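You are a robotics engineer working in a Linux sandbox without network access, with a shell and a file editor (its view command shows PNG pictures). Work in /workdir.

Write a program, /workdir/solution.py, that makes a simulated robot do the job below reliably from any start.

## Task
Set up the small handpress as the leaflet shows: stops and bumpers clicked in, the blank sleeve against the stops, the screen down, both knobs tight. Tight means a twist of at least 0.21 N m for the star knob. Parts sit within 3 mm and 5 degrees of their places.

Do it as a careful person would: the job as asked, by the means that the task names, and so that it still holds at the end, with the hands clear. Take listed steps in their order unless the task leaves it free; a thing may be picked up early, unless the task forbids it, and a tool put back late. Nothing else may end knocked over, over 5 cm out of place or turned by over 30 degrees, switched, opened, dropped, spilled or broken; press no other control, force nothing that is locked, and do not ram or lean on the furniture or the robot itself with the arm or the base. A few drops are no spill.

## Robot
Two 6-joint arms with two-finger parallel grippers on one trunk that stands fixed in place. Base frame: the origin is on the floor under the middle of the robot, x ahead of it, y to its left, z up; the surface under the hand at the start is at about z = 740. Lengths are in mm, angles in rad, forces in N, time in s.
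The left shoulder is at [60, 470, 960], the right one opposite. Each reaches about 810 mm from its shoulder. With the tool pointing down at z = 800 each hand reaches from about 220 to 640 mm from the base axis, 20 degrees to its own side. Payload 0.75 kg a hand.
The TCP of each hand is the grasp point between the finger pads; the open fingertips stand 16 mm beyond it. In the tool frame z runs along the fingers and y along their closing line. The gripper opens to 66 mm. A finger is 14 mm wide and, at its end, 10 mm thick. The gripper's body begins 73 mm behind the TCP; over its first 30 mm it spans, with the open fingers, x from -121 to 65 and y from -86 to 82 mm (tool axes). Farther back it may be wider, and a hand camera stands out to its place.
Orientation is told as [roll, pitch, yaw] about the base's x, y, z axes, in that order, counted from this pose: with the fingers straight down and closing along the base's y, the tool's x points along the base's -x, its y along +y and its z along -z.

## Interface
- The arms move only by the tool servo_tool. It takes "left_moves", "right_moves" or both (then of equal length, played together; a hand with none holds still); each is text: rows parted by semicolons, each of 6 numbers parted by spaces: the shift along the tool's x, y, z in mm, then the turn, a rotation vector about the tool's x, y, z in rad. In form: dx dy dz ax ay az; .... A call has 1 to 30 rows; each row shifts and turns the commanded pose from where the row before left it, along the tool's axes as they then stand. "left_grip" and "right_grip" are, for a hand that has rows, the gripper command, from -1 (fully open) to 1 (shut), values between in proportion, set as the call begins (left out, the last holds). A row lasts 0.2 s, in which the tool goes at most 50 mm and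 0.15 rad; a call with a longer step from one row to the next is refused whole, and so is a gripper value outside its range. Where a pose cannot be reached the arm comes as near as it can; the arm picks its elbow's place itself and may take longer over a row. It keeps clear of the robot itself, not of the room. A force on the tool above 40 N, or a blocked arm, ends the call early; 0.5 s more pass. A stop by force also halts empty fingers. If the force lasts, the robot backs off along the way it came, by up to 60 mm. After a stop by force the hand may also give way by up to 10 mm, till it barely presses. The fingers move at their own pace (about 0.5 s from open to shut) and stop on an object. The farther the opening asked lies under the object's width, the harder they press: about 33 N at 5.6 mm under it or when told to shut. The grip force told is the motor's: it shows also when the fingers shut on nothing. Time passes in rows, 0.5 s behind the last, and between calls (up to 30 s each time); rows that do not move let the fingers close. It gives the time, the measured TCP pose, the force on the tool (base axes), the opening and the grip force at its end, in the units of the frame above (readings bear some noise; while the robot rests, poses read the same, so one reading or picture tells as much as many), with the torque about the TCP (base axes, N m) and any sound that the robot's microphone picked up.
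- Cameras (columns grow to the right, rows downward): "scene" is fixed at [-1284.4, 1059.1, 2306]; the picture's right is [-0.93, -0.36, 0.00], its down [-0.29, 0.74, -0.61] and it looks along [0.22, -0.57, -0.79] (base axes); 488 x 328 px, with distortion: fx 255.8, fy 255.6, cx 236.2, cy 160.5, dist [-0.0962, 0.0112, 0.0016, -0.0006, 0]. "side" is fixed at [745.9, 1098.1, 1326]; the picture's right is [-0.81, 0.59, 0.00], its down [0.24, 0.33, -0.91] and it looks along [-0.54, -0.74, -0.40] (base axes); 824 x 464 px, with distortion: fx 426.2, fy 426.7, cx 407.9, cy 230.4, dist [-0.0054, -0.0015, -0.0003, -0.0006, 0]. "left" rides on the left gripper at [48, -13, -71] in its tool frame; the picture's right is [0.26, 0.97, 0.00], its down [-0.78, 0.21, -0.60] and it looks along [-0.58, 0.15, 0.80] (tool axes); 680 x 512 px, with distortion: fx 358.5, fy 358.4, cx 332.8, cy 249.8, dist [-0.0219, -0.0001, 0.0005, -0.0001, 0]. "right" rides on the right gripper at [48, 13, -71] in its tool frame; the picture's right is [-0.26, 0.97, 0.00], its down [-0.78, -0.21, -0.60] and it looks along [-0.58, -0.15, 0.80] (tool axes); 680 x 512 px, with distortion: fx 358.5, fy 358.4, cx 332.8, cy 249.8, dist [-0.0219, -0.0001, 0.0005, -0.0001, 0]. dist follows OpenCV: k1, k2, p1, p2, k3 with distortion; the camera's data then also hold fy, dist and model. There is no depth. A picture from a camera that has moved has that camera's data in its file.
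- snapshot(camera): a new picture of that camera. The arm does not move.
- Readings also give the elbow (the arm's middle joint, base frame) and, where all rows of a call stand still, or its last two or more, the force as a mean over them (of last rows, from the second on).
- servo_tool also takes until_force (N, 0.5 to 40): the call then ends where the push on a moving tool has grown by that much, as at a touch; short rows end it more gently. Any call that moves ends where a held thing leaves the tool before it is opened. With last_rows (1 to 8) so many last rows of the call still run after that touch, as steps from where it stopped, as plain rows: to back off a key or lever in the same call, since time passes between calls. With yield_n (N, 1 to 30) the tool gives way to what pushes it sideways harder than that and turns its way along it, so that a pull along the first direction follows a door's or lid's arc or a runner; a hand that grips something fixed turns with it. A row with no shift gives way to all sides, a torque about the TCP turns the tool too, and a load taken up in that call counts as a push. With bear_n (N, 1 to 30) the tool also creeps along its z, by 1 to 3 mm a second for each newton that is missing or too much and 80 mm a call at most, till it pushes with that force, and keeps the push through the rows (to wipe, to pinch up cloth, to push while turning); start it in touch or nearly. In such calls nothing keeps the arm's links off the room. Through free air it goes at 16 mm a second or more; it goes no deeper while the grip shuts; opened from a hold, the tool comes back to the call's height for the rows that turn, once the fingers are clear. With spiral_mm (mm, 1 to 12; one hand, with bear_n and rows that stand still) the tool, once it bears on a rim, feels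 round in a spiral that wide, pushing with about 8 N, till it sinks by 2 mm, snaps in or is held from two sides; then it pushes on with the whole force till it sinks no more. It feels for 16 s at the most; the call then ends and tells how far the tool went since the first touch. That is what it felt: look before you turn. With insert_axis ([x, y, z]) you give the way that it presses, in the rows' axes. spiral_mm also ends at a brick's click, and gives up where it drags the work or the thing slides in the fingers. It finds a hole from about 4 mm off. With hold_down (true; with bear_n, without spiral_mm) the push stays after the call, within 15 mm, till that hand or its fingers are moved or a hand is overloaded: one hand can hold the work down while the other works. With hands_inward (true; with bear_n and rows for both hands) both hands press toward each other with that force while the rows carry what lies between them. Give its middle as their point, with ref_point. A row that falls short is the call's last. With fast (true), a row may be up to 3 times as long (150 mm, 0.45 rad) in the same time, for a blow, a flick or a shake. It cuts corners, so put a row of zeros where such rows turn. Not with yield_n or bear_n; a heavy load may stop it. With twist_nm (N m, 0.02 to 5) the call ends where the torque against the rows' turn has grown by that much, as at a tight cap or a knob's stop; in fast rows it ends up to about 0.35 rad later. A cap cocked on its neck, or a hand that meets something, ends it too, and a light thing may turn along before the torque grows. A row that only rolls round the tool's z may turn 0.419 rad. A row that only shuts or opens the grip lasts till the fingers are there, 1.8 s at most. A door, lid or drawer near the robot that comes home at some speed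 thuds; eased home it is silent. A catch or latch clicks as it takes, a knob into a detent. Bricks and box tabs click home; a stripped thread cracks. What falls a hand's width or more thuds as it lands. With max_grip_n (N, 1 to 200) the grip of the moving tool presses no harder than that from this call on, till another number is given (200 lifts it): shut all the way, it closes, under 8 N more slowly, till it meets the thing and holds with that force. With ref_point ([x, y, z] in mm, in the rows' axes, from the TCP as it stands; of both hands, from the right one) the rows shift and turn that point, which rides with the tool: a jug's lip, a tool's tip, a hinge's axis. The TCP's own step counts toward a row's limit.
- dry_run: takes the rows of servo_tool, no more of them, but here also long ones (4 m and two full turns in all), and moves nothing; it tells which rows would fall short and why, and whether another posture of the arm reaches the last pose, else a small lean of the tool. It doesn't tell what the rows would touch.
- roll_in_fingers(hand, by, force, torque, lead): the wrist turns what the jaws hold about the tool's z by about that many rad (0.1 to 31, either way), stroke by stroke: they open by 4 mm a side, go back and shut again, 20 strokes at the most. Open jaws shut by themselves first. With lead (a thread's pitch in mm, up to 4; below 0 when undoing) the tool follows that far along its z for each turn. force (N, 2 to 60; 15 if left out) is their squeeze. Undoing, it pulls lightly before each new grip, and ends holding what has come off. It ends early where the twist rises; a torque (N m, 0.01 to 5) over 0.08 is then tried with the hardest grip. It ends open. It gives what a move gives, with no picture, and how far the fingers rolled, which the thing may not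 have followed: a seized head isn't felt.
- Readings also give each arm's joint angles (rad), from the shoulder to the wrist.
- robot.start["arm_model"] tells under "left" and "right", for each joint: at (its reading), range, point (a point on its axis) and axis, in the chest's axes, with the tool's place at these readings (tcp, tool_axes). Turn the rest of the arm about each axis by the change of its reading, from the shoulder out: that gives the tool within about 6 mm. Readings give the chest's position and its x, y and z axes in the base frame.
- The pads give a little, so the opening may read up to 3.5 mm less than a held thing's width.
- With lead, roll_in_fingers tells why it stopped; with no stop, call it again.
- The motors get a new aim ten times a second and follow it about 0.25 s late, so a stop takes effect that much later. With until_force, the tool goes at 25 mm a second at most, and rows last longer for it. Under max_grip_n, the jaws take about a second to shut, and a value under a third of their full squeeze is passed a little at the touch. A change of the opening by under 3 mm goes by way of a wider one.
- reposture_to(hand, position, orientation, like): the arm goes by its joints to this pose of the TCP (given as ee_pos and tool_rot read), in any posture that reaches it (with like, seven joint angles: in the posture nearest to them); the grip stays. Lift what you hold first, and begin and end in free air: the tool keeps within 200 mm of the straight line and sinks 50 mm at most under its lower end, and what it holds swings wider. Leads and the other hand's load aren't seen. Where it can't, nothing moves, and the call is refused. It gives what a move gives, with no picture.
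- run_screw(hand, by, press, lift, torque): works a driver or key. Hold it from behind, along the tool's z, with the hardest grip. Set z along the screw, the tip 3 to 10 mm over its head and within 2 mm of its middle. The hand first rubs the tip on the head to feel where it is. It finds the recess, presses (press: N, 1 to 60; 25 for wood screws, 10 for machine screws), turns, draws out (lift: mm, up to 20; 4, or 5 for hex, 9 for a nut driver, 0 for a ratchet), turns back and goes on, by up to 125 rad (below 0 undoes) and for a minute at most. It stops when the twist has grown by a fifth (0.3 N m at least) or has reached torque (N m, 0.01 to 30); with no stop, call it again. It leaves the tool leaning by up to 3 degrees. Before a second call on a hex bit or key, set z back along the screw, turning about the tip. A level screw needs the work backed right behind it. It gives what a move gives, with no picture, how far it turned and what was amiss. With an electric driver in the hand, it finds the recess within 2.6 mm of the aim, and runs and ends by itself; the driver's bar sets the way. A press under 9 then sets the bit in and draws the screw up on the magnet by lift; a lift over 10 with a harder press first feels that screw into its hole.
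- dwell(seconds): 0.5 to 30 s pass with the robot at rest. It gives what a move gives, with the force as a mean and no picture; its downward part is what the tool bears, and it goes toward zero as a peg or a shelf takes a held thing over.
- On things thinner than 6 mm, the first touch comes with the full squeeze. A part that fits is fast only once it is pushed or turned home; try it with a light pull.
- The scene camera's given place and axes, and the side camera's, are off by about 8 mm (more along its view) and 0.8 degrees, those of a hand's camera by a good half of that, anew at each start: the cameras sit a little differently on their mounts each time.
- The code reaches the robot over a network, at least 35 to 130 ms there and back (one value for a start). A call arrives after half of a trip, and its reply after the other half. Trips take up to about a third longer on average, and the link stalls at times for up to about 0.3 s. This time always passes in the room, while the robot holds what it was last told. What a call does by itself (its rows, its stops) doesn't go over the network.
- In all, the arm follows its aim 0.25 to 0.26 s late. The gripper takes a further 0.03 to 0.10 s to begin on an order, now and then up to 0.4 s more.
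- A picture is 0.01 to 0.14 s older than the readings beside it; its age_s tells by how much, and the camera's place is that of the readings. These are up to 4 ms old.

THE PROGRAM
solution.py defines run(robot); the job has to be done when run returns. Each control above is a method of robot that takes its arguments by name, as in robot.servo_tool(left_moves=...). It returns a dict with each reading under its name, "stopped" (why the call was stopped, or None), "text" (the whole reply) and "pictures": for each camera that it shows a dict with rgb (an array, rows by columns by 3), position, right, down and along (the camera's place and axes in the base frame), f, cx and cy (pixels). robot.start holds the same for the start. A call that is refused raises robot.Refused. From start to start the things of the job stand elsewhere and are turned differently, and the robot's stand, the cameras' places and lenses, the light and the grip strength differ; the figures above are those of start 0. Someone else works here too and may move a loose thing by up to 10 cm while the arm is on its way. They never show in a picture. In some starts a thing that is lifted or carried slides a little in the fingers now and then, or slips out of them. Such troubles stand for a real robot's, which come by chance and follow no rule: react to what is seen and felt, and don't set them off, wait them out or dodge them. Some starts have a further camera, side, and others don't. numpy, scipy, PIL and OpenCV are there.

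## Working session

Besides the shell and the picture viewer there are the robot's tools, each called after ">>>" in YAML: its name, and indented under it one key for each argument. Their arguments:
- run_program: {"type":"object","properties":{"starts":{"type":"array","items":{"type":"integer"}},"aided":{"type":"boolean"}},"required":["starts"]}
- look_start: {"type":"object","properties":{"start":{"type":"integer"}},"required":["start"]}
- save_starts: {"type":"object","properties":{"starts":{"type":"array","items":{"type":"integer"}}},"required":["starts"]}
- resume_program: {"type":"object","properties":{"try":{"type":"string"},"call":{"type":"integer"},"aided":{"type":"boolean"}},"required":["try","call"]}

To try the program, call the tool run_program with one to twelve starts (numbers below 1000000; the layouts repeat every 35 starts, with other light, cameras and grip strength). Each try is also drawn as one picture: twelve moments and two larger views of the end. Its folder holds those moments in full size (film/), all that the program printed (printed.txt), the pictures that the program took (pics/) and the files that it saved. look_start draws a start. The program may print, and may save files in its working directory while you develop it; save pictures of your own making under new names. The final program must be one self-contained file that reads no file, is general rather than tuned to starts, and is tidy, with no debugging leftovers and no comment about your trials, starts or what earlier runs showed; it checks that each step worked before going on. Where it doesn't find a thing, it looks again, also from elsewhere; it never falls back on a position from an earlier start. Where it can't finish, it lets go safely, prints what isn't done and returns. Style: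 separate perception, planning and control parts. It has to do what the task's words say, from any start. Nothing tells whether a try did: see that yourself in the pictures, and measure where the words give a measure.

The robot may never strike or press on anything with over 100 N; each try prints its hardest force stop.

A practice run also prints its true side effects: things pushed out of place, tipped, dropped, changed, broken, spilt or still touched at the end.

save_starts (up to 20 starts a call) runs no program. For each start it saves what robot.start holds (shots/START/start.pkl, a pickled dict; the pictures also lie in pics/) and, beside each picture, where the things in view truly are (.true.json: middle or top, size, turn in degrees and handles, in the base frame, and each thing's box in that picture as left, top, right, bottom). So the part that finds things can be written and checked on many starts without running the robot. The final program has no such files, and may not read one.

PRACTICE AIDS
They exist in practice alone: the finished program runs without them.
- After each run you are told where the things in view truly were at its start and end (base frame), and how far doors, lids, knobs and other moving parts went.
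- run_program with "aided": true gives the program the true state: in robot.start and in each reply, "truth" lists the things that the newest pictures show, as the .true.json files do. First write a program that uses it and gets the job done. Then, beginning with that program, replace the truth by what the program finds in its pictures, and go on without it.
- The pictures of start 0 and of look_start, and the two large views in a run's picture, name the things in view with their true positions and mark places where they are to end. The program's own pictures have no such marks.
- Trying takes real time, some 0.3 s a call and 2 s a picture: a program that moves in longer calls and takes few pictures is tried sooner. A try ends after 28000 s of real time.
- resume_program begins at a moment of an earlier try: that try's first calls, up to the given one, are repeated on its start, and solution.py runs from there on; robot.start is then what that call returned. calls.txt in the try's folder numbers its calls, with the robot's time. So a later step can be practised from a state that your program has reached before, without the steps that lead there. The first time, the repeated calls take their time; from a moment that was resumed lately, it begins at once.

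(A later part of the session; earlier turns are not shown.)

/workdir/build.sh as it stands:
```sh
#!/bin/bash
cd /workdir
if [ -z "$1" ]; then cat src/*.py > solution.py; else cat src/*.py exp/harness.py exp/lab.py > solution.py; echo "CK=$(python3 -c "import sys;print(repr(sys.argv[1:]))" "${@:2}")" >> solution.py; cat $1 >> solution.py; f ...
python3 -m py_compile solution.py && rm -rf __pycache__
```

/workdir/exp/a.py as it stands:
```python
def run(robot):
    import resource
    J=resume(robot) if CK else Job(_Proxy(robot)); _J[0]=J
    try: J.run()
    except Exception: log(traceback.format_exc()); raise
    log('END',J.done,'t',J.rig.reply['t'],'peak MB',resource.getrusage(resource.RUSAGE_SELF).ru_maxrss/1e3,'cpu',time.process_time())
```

```bash
cd /workdir; ./build.sh exp/a.py; cat sb.sh; cat exp/harness.py exp/lab.py | head -90
```

```text
# setbacks, pushes and step times of runs
for d in runs/$1_start*; do echo "== $d: $(grep '^END' $d/log.txt | cut -c1-60)"; awk '/^CHECKPOINT/{s=$2} /SETBACK|put back|  push|^tray|^pulled|Error/{print s, $0}' $d/log.txt | sed 's/  */ /g; s/Failure(//; s/\[ /[/g; s/ \]/]/g' | awk '{k=$1 $2 $3 $4 $5 $6; if(k!=p) print; else n++; p=k} END{if(n) print "  (+" n " repeats)"}' | cut -c1-${W:-150}; done
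import pickle, sys, types, time, traceback
np.set_printoptions(precision=2,suppress=True,linewidth=200)
class _P(pickle.Pickler):
    def persistent_id(s,o):
        if isinstance(o,_Proxy): return 'robot'
        if isinstance(o,type) and globals().get(o.__name__) is o and o.__module__==Failure.__module__: return 'g:'+o.__name__
        if isinstance(o,Kind): return 'g:'+[k for k,v in globals().items() if v is o and k.isupper()][0]
    def reducer_override(s,o):
        if type(o).__module__==Failure.__module__ and not isinstance(o,(type,types.FunctionType,BaseException,tuple)):
            return (object.__new__,(type(o),),o.__dict__)
        return NotImplemented
class _U(pickle.Unpickler):
    robot=None
    def persistent_load(s,k): return s.robot if k=='robot' else globals()[k[2:]]
def dump(o,f):
    with open(f,'wb') as h: _P(h).dump(o)
def undump(f,robot=None):
    with open(f,'rb') as h: u=_U(h); u.robot=robot; return u.load()
class _Proxy:
    def __init__(s,robot): s._r=robot; s.n=0; s.start=robot.start; s.Refused=robot.Refused; s.truth={}; s.t=0; s.note(robot.start)
    def note(s,r):
        s.t=r.get('t',s.t)
        if r.get('truth'):
            s.last=r['truth']
            for t in r['truth']: s.truth[(t['name'],tuple(t['centre']))]=t
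    def __getattr__(s,k):
        def f(**a):
            s.n+=1; r=getattr(s._r,k)(**a); s.note(r); return r
        return f
_LOG=[None]
def log(*a):
    if _LOG[0] is None: _LOG[0]=open('log.txt','w')
    print(*a,file=_LOG[0],flush=True)
SURVEY = [(0.68, 0.3, 1.39, 0.41, 1.45, 0.61), (0.68, 0.35, 1.57, 0.39, 0.89, 1.43),
          (-0.05, 0.51, 1.22, 0.62, 1.43, 1.24), (-0.33, 0.66, 0.98, 0.58, 1.94, 0.81),
          (0.14, 0.52, 1.08, 0.33, 1.93, 0.36), (-0.38, 0.34, 1.42, 0.09, 1.87, -0.72),
          (0.22, 0.11, 1.76, -0.51, 1.48, -1.45), (0.8, 0.25, 1.65, -0.63, 0.85, -1.57),
          (0.68, 0.6, 0.99, -0.58, 1.71, -0.51), (0.35, -0.1, 1.95, -0.3, 1.35, 0.2)]
def survey(rig):
    views=[]
    for q in np.array(SURVEY):
        rig.follow({arm: rig.sweep(arm, q) for arm in rig.arms}, rest=2)
        views += [rig.look(arm) for arm in rig.arms]
    return views
def truth_pose(t):
    c=np.array(t['centre']); R=rot(Z*t.get('yaw',0)*DEG); n=t['name']
    if n=='press bed': return BED,level(c[0],c[1],770,(t['yaw']+90)*DEG)
    if n=='glass platen': return PLATEN,level(c[0],c[1],c[2]-4.2,(t['yaw']+90)*DEG)
    if n=='sleeve screen': return SCREEN,level(c[0],c[1],c[2]-10,(t['yaw']+90)*DEG)
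    if n=='screen board': return BOARD,level(c[0],c[1],748,(t['yaw']+90)*DEG)
    if n=='blank sleeve': return SLEEVE,level(c[0],c[1],c[2]-1.2,t['yaw']*DEG)
    if n=='small squeegee': return SQUEEGEE,level(c[0],c[1],c[2]-36.3,t['yaw']*DEG)
    if n=='star knob': return KNOB,level(c[0],c[1],c[2]-11.2,t['yaw']*DEG)
    if n=='clamp jaw': return JAW,pose(c,R@rot(Z*90*DEG)@rot(-Y*t['tilt']*DEG))@pose((-3.2,0,0))
    if n in('register stop','screen bumper'): return (STOP if n[0]=='r' else BUMPER),pose(c,R@rot(X*t['tilt']*DEG))@pose((0,0,1.9 if n[0]=='r' else 1))
    return None,None

def truth_things(truth):
    out=[]
    for t in truth:
        k,T=truth_pose(t)
        if t['name']=='fittings board': k,T=TRAY,level(*t['centre'][:2],748,(t['yaw']+90)*DEG)
        if k is not None and not any(o.kind is k and gap(o.pose,T)<10 for o in out): out.append(Thing(k,T))
    return out
_TR=[None]
def _traced(send):
    def f(rig,aims,*a,**k):
        q0={arm:arm.q for arm in aims}; r=send(rig,aims,*a,**k)
        if _TR[0] is None: _TR[0]=open('trace.txt','w')
        for arm in aims:
            g=lambda v:' '.join('%6.1f'%x for x in v*1e3)
            print(getattr(rig.robot,'n',0),arm.name[0],'%2d'%len(aims[arm]),'q',' '.join('%5.2f'%x for x in arm.q),'| dq',g(arm.q-q0[arm]),'| lag',g(np.array(aims[arm][-1])-arm.q),'| sag',g(arm.sag),'| play',g(arm.play),'|',[l for l in rig.reply['text'].split('\n') if not l.startswith(('right_','chest','left_','t:','left joints','right joints'))],file=_TR[0],flush=True)
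        return r
    return f
Rig.send=_traced(Rig.send)
def ck(J,name): dump(J,name+'.pkl'); log('CHECKPOINT',name,J.rig.robot.n,J.rig.robot.t)
def resume(robot):
    robot=_Proxy(robot); J=undump(CK[0],robot); robot.n=int(CK[1]); _J[0]=J; return J
def true(J,name): return [(t['centre'],t.get('yaw'),t.get('tilt')) for t in J.rig.robot.__dict__.get('last',[]) if name in t['name']]
def log_step(J): ck(J,"s%d"%J.done)
def overlay(scene,v,name):
    im=cv2.resize(v.rgb[:,:,::-1],None,fx=1.5,fy=1.5,interpolation=cv2.INTER_CUBIC)
    for t in scene.things:
        if np.linalg.norm(t.place-v.origin)<450:
            e=Edges(v,t.shape,t.pose,scene.others(t))
            if len(e.index):
                for p,w in zip(e.pixels*1.5+.25,e.support()): cv2.circle(im,(int(round(p[0]*16)),int(round(p[1]*16))),14,(0,255,0) if w>.4 else (255,0,255),-1,cv2.LINE_AA,4)
    cv2.imwrite(name,im[::-1,::-1])
_N=[0]
def _drawn(refit):
```

>>> run_program:
  starts: [37,57,50,69,47,53,44,62]

```text
start 37: the program ran to its end; ended at 2176 s after 1299 calls; force stops 6, the hardest at 42 N; side effects: none; picture: runs/055_start37/film.png
truly, at the start (base frame, mm): press bed middle [522.0, 100.0, 761.0], turned -90.0 degrees; glass platen middle [511.0, 334.0, 762.0], turned -85.0 degrees; blank sleeve middle [503.0, -318.0, 759.0], turned -2.0 degrees; sleeve screen middle [500.0, 472.0, 768.0], turned -85.0 degrees; clamp jaw middle [477.0, -184.0, 752.0], turned -7.0 degrees; clamp jaw middle [697.0, -180.0, 748.0], turned 43.0 degrees; small squeegee middle [631.0, -210.0, 787.0], turned -92.0 degrees; register stop middle [323.0, -57.0, 746.0], turned -64.0 degrees; register stop middle [438.0, -60.0, 746.0], turned -44.0 degrees; register stop middle [462.0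, -133.0, 754.0], turned -4.0 degrees; screen bumper middle [511.0, -59.0, 747.0], turned -116.0 degrees; screen bumper middle [627.0, -124.0, 755.0], turned 116.0 degrees; star knob middle [423.0, -173.0, 759.0], turned -92.0 degrees; star knob middle [343.0, -210.0, 759.0], turned -47.0 degrees; fittings board middle [506.0, -221.0, 754.0], turned -92.0 degrees; screen board middle [503.0, 430.0, 749.0], turned -85.0 degrees
truly, at the end (base frame, mm): press bed middle [486.0, 100.0, 761.0], turned -88.0 degrees; glass platen middle [475.0, 125.0, 765.0], turned -88.0 degrees; blank sleeve middle [474.0, 126.0, 771.0], turned 2.0 degrees; sleeve screen middle [479.0, 124.0, 786.0], turned -88.0 degrees; clamp jaw middle [625.0, 178.0, 796.0], turned -89.0 degrees; clamp jaw middle [648.0, -176.0, 748.0], turned 47.0 degrees; small squeegee middle [577.0, -210.0, 787.0], turned -92.0 degrees; screen bumper middle [333.0, 56.0, 769.0], turned -160.0 degrees; star knob middle [367.0, -169.0, 759.0], turned -92.0 degrees; star knob middle [286.0, -205.0, 759.0], turned -47.0 degrees; screen board middle [503.0, 430.0, 749.0], turned -85.0 degrees; fittings board middle [451.0, -218.0, 754.0], turned -92.0 degrees; green t-shirt middle [548.0, 738.0, 766.0]
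truly, parts that move: screen hinge turns from 0 (shut) to 65 (open) degrees: -0 at the start, -0 to -0 on the way, -0 at the end
Stopped: the jaw lies where no hand can get at it. Not fitted: jaw, knob, knob, squeegee

start 57: the program ran to its end; ended at 2041 s after 1139 calls; force stops 0; side effects: none; picture: runs/055_start57/film.png
truly, at the start (base frame, mm): press bed middle [472.0, -50.0, 761.0], turned -90.0 degrees; glass platen middle [478.0, 172.0, 762.0], turned -92.0 degrees; blank sleeve middle [480.0, -464.0, 759.0], turned 2.0 degrees; sleeve screen middle [482.0, 311.0, 768.0], turned -92.0 degrees; clamp jaw middle [493.0, -260.0, 762.0], turned -179.0 degrees; clamp jaw middle [620.0, -255.0, 752.0], turned 85.0 degrees; small squeegee middle [602.0, -348.0, 787.0], turned -88.0 degrees; register stop middle [397.0, -214.0, 746.0], turned 142.0 degrees; register stop middle [467.0, -200.0, 746.0], turned 94.0 degrees; screen bumper middle [516.0, -195.0, 747.0], turned -103.0 degrees; screen bumper middle [566.0, -285.0, 758.0], turned -152.0 degrees; star knob middle [323.0, -304.0, 759.0], turned -57.0 degrees; star knob middle [317.0, -371.0, 759.0], turned 25.0 degrees; fittings board middle [477.0, -367.0, 754.0], turned -88.0 degrees; screen hinge middle [614.0, -25.0, 775.0], turned to -0.0 degrees (shut 0.0, open 65.0); screen board middle [481.0, 269.0, 749.0], turned -92.0 degrees
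truly, at the end (base frame, mm): press bed middle [433.0, -47.0, 761.0], turned -90.0 degrees; glass platen middle [422.0, -22.0, 765.0], turned -90.0 degrees; blank sleeve middle [422.0, -21.0, 771.0], turned 0.0 degrees; sleeve screen middle [428.0, -22.0, 786.0], turned -90.0 degrees; clamp jaw middle [575.0, 26.0, 796.0], turned -89.0 degrees; clamp jaw middle [575.0, -69.0, 796.0], turned -91.0 degrees; small squeegee middle [374.0, -136.0, 800.0], turned -180.0 degrees; star knob middle [571.0, 26.0, 816.0], turned 48.0 degrees; star knob middle [572.0, -70.0, 816.0], turned -66.0 degrees; green t-shirt middle [497.0, 592.0, 761.0]; fittings board middle [477.0, -367.0, 754.0], turned -88.0 degrees; screen board middle [481.0, 269.0, 749.0], turned -92.0 degrees
truly, parts that move: screen hinge turns from 0 (shut) to 65 (open) degrees: -0 at the start, -0 to -0 on the way, 0 at the end
The press is set up.

start 50: the program ran to its end; ended at 2003 s after 1203 calls; force stops 0; side effects: none; picture: runs/055_start50/film.png
truly, at the start (base frame, mm): press bed middle [522.0, -50.0, 761.0], turned -90.0 degrees; glass platen middle [509.0, 152.0, 762.0], turned -87.0 degrees; blank sleeve middle [512.0, -457.0, 759.0], turned 0.0 degrees; sleeve screen middle [472.0, 352.0, 768.0], turned -78.0 degrees; clamp jaw middle [502.0, -316.0, 752.0], turned 163.0 degrees; clamp jaw middle [705.0, -389.0, 748.0], turned -68.0 degrees; small squeegee middle [637.0, -345.0, 787.0], turned -90.0 degrees; register stop middle [344.0, -270.0, 754.0], turned 27.0 degrees; register stop middle [425.0, -221.0, 746.0], turned -80.0 degrees; register stop middle [482.0, -255.0, 760.0], turned -90.0 degrees; screen bumper middle [525.0, -220.0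, 747.0], turned 40.0 degrees; screen bumper middle [568.0, -275.0, 755.0], turned -156.0 degrees; star knob middle [443.0, -319.0, 759.0], turned -77.0 degrees; star knob middle [427.0, -383.0, 759.0], turned -90.0 degrees; screen board middle [503.0, 249.0, 749.0], turned -87.0 degrees; screen hinge middle [664.0, -25.0, 775.0], turned to -0.0 degrees (shut 0.0, open 65.0)
truly, at the end (base frame, mm): press bed middle [480.0, -44.0, 761.0], turned -89.0 degrees; glass platen middle [470.0, -19.0, 765.0], turned -89.0 degrees; blank sleeve middle [469.0, -19.0, 771.0], turned 1.0 degrees; sleeve screen middle [475.0, -20.0, 786.0], turned -89.0 degrees; clamp jaw middle [622.0, 31.0, 796.0], turned -91.0 degrees; clamp jaw middle [712.0, -389.0, 748.0], turned -68.0 degrees; small squeegee middle [653.0, -343.0, 787.0], turned -91.0 degrees; star knob middle [459.0, -313.0, 759.0], turned -78.0 degrees; star knob middle [442.0, -377.0, 759.0], turned -91.0 degrees; fittings board middle [528.0, -356.0, 754.0], turned -91.0 degrees; green t-shirt middle [548.0, 587.0, 766.0]; screen board middle [503.0, 249.0, 749.0], turned -87.0 degrees
truly, parts that move: screen hinge turns from 0 (shut) to 65 (open) degrees: -0 at the start, -0 to -0 on the way, -0 at the end
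Stopped: the tray is not where it was. Not fitted: jaw, knob, knob, squeegee

start 69: the program ran to its end; ended at 1804 s after 999 calls; force stops 0; side effects: none; picture: runs/055_start69/film.png
truly, at the start (base frame, mm): press bed middle [472.0, 0.0, 761.0], turned -90.0 degrees; glass platen middle [482.0, 214.0, 762.0], turned -93.0 degrees; blank sleeve middle [462.0, -407.0, 759.0], turned 0.0 degrees; sleeve screen middle [491.0, 353.0, 768.0], turned -93.0 degrees; clamp jaw middle [533.0, -280.0, 752.0], turned 0.0 degrees; clamp jaw middle [660.0, -352.0, 744.0], turned -73.0 degrees; small squeegee middle [587.0, -295.0, 787.0], turned -90.0 degrees; register stop middle [382.0, -205.0, 760.0], turned -90.0 degrees; register stop middle [435.0, -182.0, 754.0], turned 156.0 degrees; screen bumper middle [482.0, -205.0, 761.0], turned -90.0 degrees; screen bumper middle [552.0, -170.0, 747.0], turned 108.0 degrees; star knob middle [321.0, -302.0, 759.0], turned 142.0 degrees; star knob middle [395.0, -319.0, 759.0], turned 138.0 degrees; fittings board middle [462.0, -310.0, 754.0], turned -90.0 degrees; screen hinge middle [614.0, 25.0, 775.0], turned to -0.0 degrees (shut 0.0, open 65.0); screen board middle [488.0, 311.0, 749.0], turned -93.0 degrees
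truly, at the end (base frame, mm): press bed middle [431.0, 4.0, 761.0], turned -88.0 degrees; glass platen middle [420.0, 28.0, 765.0], turned -88.0 degrees; blank sleeve middle [419.0, 29.0, 771.0], turned -178.0 degrees; sleeve screen middle [425.0, 28.0, 786.0], turned -88.0 degrees; clamp jaw middle [570.0, 81.0, 796.0], turned -89.0 degrees; clamp jaw middle [573.0, -15.0, 796.0], turned -89.0 degrees; small squeegee middle [373.0, -88.0, 800.0], turned -179.0 degrees; star knob middle [570.0, -15.0, 816.0], turned 37.0 degrees; star knob middle [567.0, 81.0, 816.0], turned 130.0 degrees; green t-shirt middle [498.0, 637.0, 766.0]; fittings board middle [462.0, -310.0, 754.0], turned -90.0 degrees; screen board middle [488.0, 311.0, 749.0], turned -93.0 degrees
truly, parts that move: screen hinge turns from 0 (shut) to 65 (open) degrees: -0 at the start, -0 to 0.1 on the way, 0 at the end
The press is set up.

start 47: the program ran to its end; ended at 1490 s after 833 calls; force stops 0; side effects: none; picture: runs/055_start47/film.png
truly, at the start (base frame, mm): press bed middle [520.0, -28.0, 761.0], turned 96.0 degrees; glass platen middle [514.0, 180.0, 762.0], turned -95.0 degrees; blank sleeve middle [526.0, -478.0, 759.0], turned -4.0 degrees; sleeve screen middle [514.0, 349.0, 768.0], turned 76.0 degrees; clamp jaw middle [650.0, -236.0, 744.0], turned -11.0 degrees; clamp jaw middle [598.0, -401.0, 752.0], turned -172.0 degrees; small squeegee middle [658.0, -375.0, 787.0], turned -94.0 degrees; register stop middle [343.0, -201.0, 746.0], turned 0.0 degrees; register stop middle [421.0, -207.0, 746.0], turned -169.0 degrees; register stop middle [477.0, -212.0, 746.0], turned 98.0 degrees; screen bumper middle [559.0, -278.0, 761.0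], turned -94.0 degrees; screen bumper middle [565.0, -199.0, 747.0], turned -26.0 degrees; star knob middle [437.0, -315.0, 759.0], turned -6.0 degrees; star knob middle [474.0, -408.0, 759.0], turned 33.0 degrees; screen hinge middle [381.0, -68.0, 775.0], turned to -0.0 degrees (shut 0.0, open 65.0); fittings board middle [532.0, -381.0, 754.0], turned -94.0 degrees
truly, at the end (base frame, mm): press bed middle [471.0, -35.0, 761.0], turned 94.0 degrees; glass platen middle [483.0, -59.0, 765.0], turned -86.0 degrees; blank sleeve middle [484.0, -59.0, 771.0], turned 4.0 degrees; sleeve screen middle [478.0, -60.0, 786.0], turned 94.0 degrees; clamp jaw middle [334.0, -117.0, 796.0], turned 96.0 degrees; clamp jaw middle [327.0, -21.0, 796.0], turned 94.0 degrees; small squeegee middle [524.0, 59.0, 800.0], turned -176.0 degrees; star knob middle [331.0, -21.0, 816.0], turned -12.0 degrees; star knob middle [338.0, -117.0, 816.0], turned -80.0 degrees; green t-shirt middle [548.0, 588.0, 766.0]; fittings board middle [532.0, -381.0, 754.0], turned -94.0 degrees; screen board middle [521.0, 277.0, 749.0], turned -95.0 degrees
truly, parts that move: screen hinge turns from 0 (shut) to 65 (open) degrees: -0 at the start, -0 to 1.5 on the way, 0 at the end
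The press is set up.

start 53: the program ran to its end; ended at 2287 s after 1319 calls; force stops 0; side effects: none; picture: runs/055_start53/film.png
truly, at the start (base frame, mm): press bed middle [545.0, 3.0, 761.0], turned 90.0 degrees; glass platen middle [576.0, 230.0, 762.0], turned -86.0 degrees; blank sleeve middle [562.0, -407.0, 759.0], turned 0.0 degrees; sleeve screen middle [565.0, 368.0, 768.0], turned -86.0 degrees; clamp jaw middle [573.0, -255.0, 759.0], turned 38.0 degrees; clamp jaw middle [607.0, -477.0, 744.0], turned -16.0 degrees; small squeegee middle [687.0, -295.0, 787.0], turned -90.0 degrees; register stop middle [407.0, -231.0, 754.0], turned -151.0 degrees; register stop middle [498.0, -244.0, 754.0], turned 16.0 degrees; register stop middle [532.0, -205.0, 760.0], turned -90.0 degrees; screen bumper middle [585.0, -160.0, 747.0], turned -106.0 degrees; screen bumper middle [679.0, -162.0, 747.0], turned 38.0 degrees; star knob middle [477.0, -265.0, 759.0], turned -90.0 degrees; star knob middle [515.0, -330.0, 759.0], turned -35.0 degrees; screen hinge middle [403.0, -21.0, 775.0], turned to -0.0 degrees (shut 0.0, open 65.0); fittings board middle [562.0, -310.0, 754.0], turned -90.0 degrees
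truly, at the end (base frame, mm): press bed middle [484.0, 6.0, 759.0], turned 88.0 degrees; glass platen middle [493.0, -19.0, 764.0], turned -92.0 degrees; blank sleeve middle [493.0, -20.0, 770.0], turned -2.0 degrees; sleeve screen middle [488.0, -20.0, 785.0], turned 88.0 degrees; clamp jaw middle [342.0, 34.0, 793.0], turned 87.0 degrees; clamp jaw middle [338.0, -62.0, 793.0], turned 86.0 degrees; small squeegee middle [549.0, 93.0, 800.0], turned -2.0 degrees; star knob middle [346.0, 34.0, 813.0], turned -125.0 degrees; star knob middle [342.0, -62.0, 812.0], turned -17.0 degrees; fittings board middle [523.0, -310.0, 754.0], turned -90.0 degrees; screen board middle [568.0, 326.0, 749.0], turned -86.0 degrees; green t-shirt middle [598.0, 638.0, 766.0]
truly, parts that move: screen hinge turns from 0 (shut) to 65 (open) degrees: -0 at the start, -0 to 0.8 on the way, 0 at the end
The press is set up.

start 44: the program ran to its end; ended at 2278 s after 1393 calls; force stops 0; side effects: none; picture: runs/055_start44/film.png
truly, at the start (base frame, mm): press bed middle [522.0, 0.0, 761.0], turned -90.0 degrees; glass platen middle [494.0, 210.0, 762.0], turned -90.0 degrees; blank sleeve middle [501.0, -412.0, 759.0], turned 0.0 degrees; sleeve screen middle [525.0, 390.0, 768.0], turned 83.0 degrees; clamp jaw middle [634.0, -191.0, 752.0], turned 119.0 degrees; clamp jaw middle [471.0, -496.0, 744.0], turned 59.0 degrees; small squeegee middle [625.0, -300.0, 787.0], turned -90.0 degrees; register stop middle [377.0, -192.0, 754.0], turned 5.0 degrees; register stop middle [432.0, -154.0, 746.0], turned -156.0 degrees; register stop middle [501.0, -159.0, 746.0], turned -153.0 degrees; screen bumper middle [520.0, -210.0, 761.0],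 turned -90.0 degrees; screen bumper middle [557.0, -161.0, 747.0], turned 40.0 degrees; star knob middle [394.0, -262.0, 759.0], turned 52.0 degrees; star knob middle [443.0, -325.0, 759.0], turned -45.0 degrees; fittings board middle [500.0, -315.0, 754.0], turned -90.0 degrees; screen board middle [493.0, 307.0, 749.0], turned -90.0 degrees
truly, at the end (base frame, mm): press bed middle [477.0, -6.0, 761.0], turned -90.0 degrees; glass platen middle [466.0, 19.0, 765.0], turned -90.0 degrees; blank sleeve middle [466.0, 19.0, 771.0], turned 180.0 degrees; sleeve screen middle [471.0, 20.0, 786.0], turned -90.0 degrees; clamp jaw middle [618.0, -29.0, 796.0], turned -87.0 degrees; clamp jaw middle [619.0, 68.0, 796.0], turned -90.0 degrees; small squeegee middle [418.0, -96.0, 800.0], turned 180.0 degrees; star knob middle [616.0, -29.0, 816.0], turned 73.0 degrees; star knob middle [616.0, 67.0, 816.0], turned -53.0 degrees; screen board middle [493.0, 307.0, 749.0], turned -90.0 degrees; fittings board middle [501.0, -315.0, 754.0], turned -90.0 degrees; green t-shirt middle [548.0, 638.0, 766.0]
truly, parts that move: screen hinge turns from 0 (shut) to 65 (open) degrees: -0 at the start, -0 to 1.5 on the way, 0 at the end
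The press is set up.

start 62: the program ran to its end; ended at 1524 s after 908 calls; force stops 0; side effects: none; picture: runs/055_start62/film.png
truly, at the start (base frame, mm): press bed middle [472.0, 0.0, 761.0], turned -90.0 degrees; glass platen middle [442.0, 225.0, 762.0], turned -94.0 degrees; blank sleeve middle [453.0, -417.0, 759.0], turned 2.0 degrees; sleeve screen middle [452.0, 363.0, 768.0], turned -94.0 degrees; clamp jaw middle [621.0, -307.0, 748.0], turned -70.0 degrees; clamp jaw middle [389.0, -480.0, 744.0], turned -117.0 degrees; small squeegee middle [574.0, -301.0, 787.0], turned -88.0 degrees; register stop middle [399.0, -153.0, 746.0], turned -8.0 degrees; register stop middle [459.0, -172.0, 746.0], turned 130.0 degrees; screen bumper middle [496.0, -172.0, 747.0], turned 141.0 degrees; star knob middle [363.0, -278.0, 759.0], turned -88.0 degrees; star knob middle [336.0, -333.0, 759.0], turned 126.0 degrees; fittings board middle [450.0, -320.0, 754.0], turned -88.0 degrees; screen hinge middle [614.0, 25.0, 775.0], turned to -0.0 degrees (shut 0.0, open 65.0); screen board middle [449.0, 321.0, 749.0], turned -94.0 degrees
truly, at the end (base frame, mm): press bed middle [431.0, 5.0, 761.0], turned -88.0 degrees; glass platen middle [419.0, 29.0, 765.0], turned -88.0 degrees; blank sleeve middle [419.0, 30.0, 771.0], turned -178.0 degrees; sleeve screen middle [424.0, 30.0, 786.0], turned -88.0 degrees; clamp jaw middle [573.0, -12.0, 796.0], turned -89.0 degrees; clamp jaw middle [570.0, 84.0, 796.0], turned -88.0 degrees; small squeegee middle [374.0, -87.0, 800.0], turned -178.0 degrees; star knob middle [567.0, 83.0, 816.0], turned -72.0 degrees; star knob middle [570.0, -13.0, 816.0], turned -119.0 degrees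; screen board middle [449.0, 321.0, 749.0], turned -94.0 degrees; fittings board middle [450.0, -320.0, 754.0], turned -88.0 degrees; green t-shirt middle [498.0, 637.0, 766.0]
truly, parts that move: screen hinge turns from 0 (shut) to 65 (open) degrees: -0 at the start, -0 to -0 on the way, 0 at the end
The press is set up.
```

```bash
cd /workdir; bash sb.sh 055
```

```text
== runs/055_start37: END 9 t 2175.6 peak MB 453.92 cpu 836.294202423
s0 pulled 41 [-46.01 -1.34 -1.9] [-36.66 0.22 0.]
s5 SETBACK 'the right arm was stopped in row 6 (right hand): the force on the tool passed its limit at 41 N (the readings are from after the stop); th
s5 SETBACK 'the bumper does not go in') t 592 385 
s5 put back [377.81 60.66 789.03]
s6 SETBACK 'the fingers lost their hold') t 691 454 
s8 SETBACK 'the jaw is not where it was') t 871 577 
s9 SETBACK 'the jaw is not to be found') t 1049 694 
s9 tray [-63. 0. 0.] [-61.3 0.09 0.33] [-54.21 3.29 0.1]
s9 SETBACK 'the jaw lies where no hand can get at it') t 2071 1232 
s9 tray [0. -0. -0.] [-0.01 -0. -0.21] [-54.45 3.09 0.03]
s9 tray [0. -0. -0.] [0.09 0. -0.1] [-54.31 3.46 0.05]
s9 tray [0. -0. -0.] [-0.09 -0.03 0.1] [-55.51 3.15 0.06]
  (+10 repeats)
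== runs/055_start44: END 13 t 2278.0 peak MB 454.888 cpu 325.788986711
s0 pulled 41 [-44.35 -0.1 -1.52] [-32.14 1.4 -0.36]
s0 pulled 8 [-12.81 1.32 -1.75] [-38.12 1.65 -0.65]
s0 SETBACK 'the platen is not where it was') t 113 79 
s8 put back [382.73 -39.25 813.54]
s9 SETBACK 'the fingers missed the jaw') t 771 512 
s9 SETBACK 'the jaw is not where it was') t 860 555 
s11 SETBACK 'the knob has stopped short of its jaw') t 1788 1072 
s11 SETBACK 'the knob slipped from the fingers') t 1944 1181 
s12 SETBACK 'the left arm was held back') t 2039 1243 
s12 SETBACK 'the squeegee does not go in') t 2205 1347 
  (+1 repeats)
== runs/055_start47: END 13 t 1489.9 peak MB 451.372 cpu 204.03063893
s0 pulled 41 [-46.93 0.52 0.59] [-38.07 -2.97 0.25]
s1 pulled 8 [-12.33 -1.94 -2.27] [-45.66 -4.75 0.09]
s10 SETBACK 'the knob is not where it was') t 759 507 
== runs/055_start50: END 9 t 2002.7 peak MB 445.96 cpu 520.607622406
s0 pulled 41 [-45.59 1.16 -1.64] [-39.14 3.09 -0.1]
s1 SETBACK 'the stop is not where it was') t 143 93 
s5 SETBACK 'the fingers missed the bumper') t 438 291 
s6 SETBACK 'the sleeve is not where it was') t 569 380 
s8 SETBACK 'the jaw is not where it was') t 717 482 
s8 SETBACK 'the jaw does not go in') t 862 567 
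s8 put back [382.49 -84.38 810.94]
s8 SETBACK 'the jaw does not go in') t 1001 642 
s8 put back [383.97 -80.34 811.33]
s8 SETBACK 'the jaw is not to be found') t 1169 746 
s8 put back [384.57 -65.25 806.26]
s8 SETBACK 'the jaw does not go in') t 1513 926 
s8 put back [493.99 -83.69 810.72]
s9 SETBACK 'the tray is not where it was') t 1696 1021 
  (+12 repeats)
== runs/055_start53: END 13 t 2287.1 peak MB 405.632 cpu 274.05926971
s0 pulled 47 [-53.26 3.38 1.01] [-44.35 -0.55 0.49]
s0 SETBACK 'the platen misses the end of the recess') t 166 113 
s3 SETBACK "a pose is out of the left arm's reach") t 373 253 
s5 SETBACK 'the bumper does not go in') t 609 413 
s7 SETBACK 'the screen does not go on the studs') t 841 565 
s9 SETBACK 'the jaw does not go in') t 1042 688 
s9 put back [567.02 -255.6 784.39]
s9 SETBACK 'the jaw does not go in') t 1218 794 
s9 put back [569.02 -253.81 785.1]
s12 tray [-41. 0. 0.] [-39.23 -0.21 0.05] [-39.31 -1.25 0.1]
s12 SETBACK 'the right arm was held back') t 2210 1276 
  (+2 repeats)
== runs/055_start57: END 13 t 2040.8 peak MB 441.92 cpu 313.165974357
s0 pulled 41 [-45.41 2.01 -2.22] [-37.75 2.31 0.19]
s6 SETBACK 'the sleeve has slid in the fingers') t 495 329 
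s7 SETBACK 'the screen does not go on the studs') t 675 456 
s7 SETBACK 'the screen slipped from the fingers') t 687 462 
s7 SETBACK 'the screen is not to be found') t 756 510 
== runs/055_start62: END 13 t 1523.9 peak MB 438.82 cpu 203.934794077
s0 pulled 41 [-47.45 -1.73 -1.48] [-38.93 2. 0.63]
s9 SETBACK 'the fingers missed the jaw') t 718 479 
== runs/055_start69: END 13 t 1803.9 peak MB 370.64 cpu 246.449485903
s0 pulled 41 [-47.72 -0.79 -0.45] [-40.14 -0.59 1.58]
s1 SETBACK 'the fingers missed the stop') t 148 99 
s8 SETBACK 'the jaw does not go in') t 712 441 
s9 SETBACK 'the jaw is not where it was') t 848 519 
s9 put back [444.78 -44.33 811.6]
```

```bash
cd /workdir; for s in 37 50; do echo "=== $s"; awk '/^CHECKPOINT s9/{p=1} p' runs/055_start$s/log.txt | grep -v "drag\|  bed " | sed 's/  */ /g' | cut -c1-150 | head -60; done
```

```text
=== 37
CHECKPOINT s9 648 988.0
leg jaw [ 692.12 -189.5 746.76] inf t 988
 recognise jaw 0.49 [ 5.05 2.17 0.59 0. 0.01 -5.31]
 search jaw 0.44 [ 697. -187. 747.] t28 y127 0.22 [ 581. -117. 753.] t0 y77
 search jaw 0.50 [ 698. -189. 747.] t28 y127 0.28 [617. 177. 806.] t180 y-72
SETBACK Failure('the jaw is not to be found') t 1049 694 
 recognise bed 0.78 [ 2.17 -1.34 1.18 0.08 -0.08 0.34]
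 recognise jaw 0.24 [-0.58 -2.59 0.17 0. -0. -5.09]
 search jaw 0.44 [ 697. -187. 747.] t28 y126 0.31 [ 579. -118. 755.] t0 y87
 search jaw 0.44 [ 698. -188. 746.] t28 y128 0.29 [ 315. -568. 741.] t180 y-111
SETBACK Failure('the jaw is not to be found') t 1153 748 
 recognise bed 0.77 [-0.29 -0.43 0.09 0.2 -0.04 0.03]
 recognise jaw 0.48 [ 4.33 1.6 0.58 0. 0. -6.31]
 search jaw 0.46 [ 697. -188. 748.] t28 y127 0.29 [ 579. -117. 756.] t0 y86
 search jaw 0.49 [ 697. -188. 747.] t28 y126 0.30 [390. -2. 786.] t180 y80
SETBACK Failure('the jaw is not to be found') t 1256 802 
 recognise bed 0.78 [-0.11 -0.56 -0.32 0.14 -0.14 0.02]
 recognise jaw 0.48 [ 4.24 1.9 0.6 0. 0.01 -6.08]
 search jaw 0.46 [ 697. -187. 747.] t28 y127 0.28 [ 579. -118. 756.] t0 y86
 search jaw 0.38 [ 698. -188. 745.] t30 y128 0.33 [403. 122. 781.] t180 y68
SETBACK Failure('the jaw is not to be found') t 1360 856 
 recognise bed 0.72 [-0.38 -0.76 0.31 0.16 -0.07 -0.05]
 recognise jaw 0.44 [ 4.92 1.95 0.62 -0.1 0.66 -6.27]
 search jaw 0.42 [ 697. -188. 747.] t28 y127 0.30 [ 579. -118. 756.] t0 y87
 search jaw 0.33 [ 692. -193. 746.] t28 y127 0.23 [615. 177. 809.] t169 y74
SETBACK Failure('the jaw is not to be found') t 1462 910 
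 recognise bed 0.77 [ 0.87 -0.16 -0.23 0.08 -0.03 0.16]
 recognise jaw 0.49 [ 4.59 1.79 0.76 -0. 0.01 -5.7 ]
 search jaw 0.40 [ 697. -188. 748.] t28 y127 0.29 [ 579. -118. 756.] t11 y87
 search jaw 0.44 [ 698. -188. 747.] t28 y128 0.30 [ 315. -568. 741.] t180 y-91
SETBACK Failure('the jaw is not to be found') t 1565 964 
 recognise bed 0.76 [-0.1 -0.22 -0.19 0.12 -0.05 0.03]
 recognise jaw 0.52 [ 4.28 1.63 0.83 0.01 0.01 -5.98]
 search jaw 0.47 [ 697. -188. 748.] t28 y128 0.30 [ 579. -118. 756.] t0 y87
 search jaw 0.49 [ 697. -188. 747.] t28 y126 0.47 [616. 130. 803.] t180 y60
SETBACK Failure('the jaw is not to be found') t 1667 1018 
 recognise bed 0.75 [-0.17 -0.53 0.01 0.11 -0.06 0. ]
 recognise jaw 0.45 [ 4.72 1.81 0.35 0.18 0.42 -6.33]
 search jaw 0.47 [ 697. -188. 747.] t28 y127 0.29 [ 579. -118. 756.] t0 y87
 search jaw 0.39 [ 698. -188. 745.] t30 y128 0.35 [459. 9. 778.] t0 y-89
SETBACK Failure('the jaw is not to be found') t 1771 1072 
 recognise bed 0.77 [ 0.03 -0.46 0.07 0.08 -0.08 0.01]
 recognise jaw 0.45 [ 5. 1.77 0.02 0.64 0.06 -5.65]
 search jaw 0.43 [ 697. -188. 748.] t28 y127 0.28 [ 579. -119. 756.] t11 y87
 search jaw 0.51 [ 698. -188. 747.] t28 y128 0.38 [389. 0. 777.] t0 y91
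SETBACK Failure('the jaw is not to be found') t 1872 1126 
 recognise bed 0.77 [-0.17 -0.35 -0.06 0.16 -0.06 -0.03]
 recognise jaw 0.44 [ 4.58 2.22 0.84 -0.8 0.92 -6.37]
 search jaw 0.49 [ 697. -187. 747.] t28 y127 0.30 [ 579. -119. 756.] t10 y86
 search jaw 0.42 [ 697. -188. 747.] t28 y128 0.30 [ 315. -568. 741.] t180 y-116
SETBACK Failure('the jaw is not to be found') t 1974 1180 
 recognise bed 0.75 [-0.09 -0.5 -0.22 0.11 -0.09 0.03]
 recognise jaw 0.53 [ 2.29 1.71 1.55 0. 0.01 -5.33]
 miss jaw [ 67.42 -264.28 -46.55 30.65 -15.51 122.63]
leg jaw [ 694.41 -187.8 748.31] inf t 2025
 aside inf
 reach tray right tilt 5 50.0 [6.16 4.03 0.1 0.21 0.02 0.14] 0.66 0.61
 recognise tray 0.78 [ 0.92 -0.83 0.76 0.09 0.06 -0.56]
tray [-63. 0. 0.] [-61.3 0.09 0.33] [-54.21 3.29 0.1 ]
 recognise jaw 0.03 [ 0.1 0.97 -0.23 -0. 0. 4.96]
=== 50
CHECKPOINT s9 1006 1659.4
leg jaw [ 701.38 -387.53 746.38] inf t 1659
 recognise jaw 0.16 [ 0.75 -0.88 0.44 -0. -0. -1.38]
 search jaw 0.54 [ 708. -388. 748.] t0 y22 0.24 [ 600. -245. 755.] t173 y155
leg jaw [ 708.2 -388.46 747.99] inf t 1677
 aside inf
 reach tray right tilt 5 50.0 [ 2.92 4.21 0.08 0.06 -0.06 -1.03] 0.29 0.12
SETBACK Failure('the tray is not where it was') t 1696 1021 
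 recognise bed 0.66 [-0.51 1.28 -0.91 0.04 0.02 0.02]
 recognise jaw 0.57 [ 0.81 0.06 -0.5 0.01 -0.02 -0.49]
 miss jaw [ 86.73 -327.87 -46.31 -0.08 -0.11 20.98]
leg jaw [ 709.01 -388.4 747.49] inf t 1717
 aside inf
 reach tray right tilt 5 50.0 [ 2.33 4.22 0.08 0.11 -0.06 -0.94] 0.31 0.08
SETBACK Failure('the tray is not where it was') t 1724 1037 
 recognise bed 0.66 [ 0.59 -0.49 -1.03 0.18 -0.17 0.2 ]
 recognise jaw 0.56 [-0.14 -0.01 0.03 0.01 -0.02 0.03]
 miss jaw [ 86.16 -327.77 -45.66 -0.11 -0.17 20.99]
leg jaw [ 708.87 -388.41 747.52] inf t 1744
 aside inf
 reach tray right tilt 5 50.0 [ 3.25 4.11 0.05 -0.03 -0.01 -0.97] 0.29 0.08
SETBACK Failure('the tray is not where it was') t 1750 1053 
 recognise bed 0.68 [ 0.1 -0.09 -0.37 0.05 -0.09 0.08]
 recognise jaw 0.54 [ 0.11 -0.21 0.1 0. -0.02 0.25]
 miss jaw [ 86.19 -328.09 -45.63 -0.09 -0.17 21.21]
leg jaw [ 708.98 -388.62 747.62] inf t 1771
 aside inf
 reach tray right tilt 5 50.0 [ 3.22 4.49 0.09 0.14 0.01 -1.04] 0.29 0.07
SETBACK Failure('the tray is not where it was') t 1778 1069 
 recognise bed 0.66 [ 0.58 -0.33 -0.27 0.09 -0.12 0.09]
 recognise jaw 0.56 [-0.4 0.2 -0.08 0. -0.02 -0.02]
 miss jaw [ 85.98 -327.55 -46.56 0. -0.22 21.24]
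leg jaw [ 708.58 -388.43 747.55] inf t 1798
 aside inf
 reach tray right tilt 5 50.0 [ 3.08 4.54 0.08 0.07 -0.06 -1.09] 0.29 0.07
SETBACK Failure('the tray is not where it was') t 1805 1085 
 recognise bed 0.68 [ 0.12 -0.15 -0.48 0.06 -0.04 0.03]
 recognise jaw 0.57 [ 0.25 0.05 -0.18 0.01 -0.02 -0.05]
 miss jaw [ 86.3 -327.4 -46.21 -0.06 -0.22 21.21]
leg jaw [ 708.83 -388.38 747.37] inf t 1826
 aside inf
 reach tray right tilt 5 50.0 [ 3.02 4.53 0.1 0.15 -0.04 -1.05] 0.31 0.08
SETBACK Failure('the tray is not where it was') t 1832 1101 
 recognise bed 0.65 [ 0.64 -0.25 -0.86 0.17 -0.21 0.24]
 recognise jaw 0.56 [-0.12 -0.05 0.38 0.01 -0. 0.05]
 miss jaw [ 86.01 -327.64 -45.73 -0.09 -0.2 21.22]
leg jaw [ 708.71 -388.43 747.74] inf t 1853
 aside inf
 reach tray right tilt 5 50.0 [ 2.43 4.25 0.08 0.06 -0.01 -0.98] 0.29 0.07
SETBACK Failure('the tray is not where it was') t 1860 1117 
 recognise bed 0.66 [ 0.32 -0.07 -0.45 0.02 -0.1 0.1 ]
 recognise jaw 0.56 [ 0.06 -0.16 -0.03 0.01 -0.01 -0.08]
 miss jaw [ 85.98 -328.06 -45.96 -0.06 -0.21 21.1 ]
leg jaw [ 708.77 -388.59 747.71] inf t 1880
 aside inf
 reach tray right tilt 5 50.0 [ 2.74 4.42 0.12 0.26 -0.09 -0.96] 0.28 0.07
SETBACK Failure('the tray is not where it was') t 1887 1133 
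 recognise bed 0.68 [ 0.32 -0.08 -0.15 0.02 -0.01 0. ]
 recognise jaw 0.58 [-0. 0.06 -0.24 0. -0.01 0.07]
 miss jaw [ 85.93 -327.89 -46.21 -0.03 -0.29 21.19]
```

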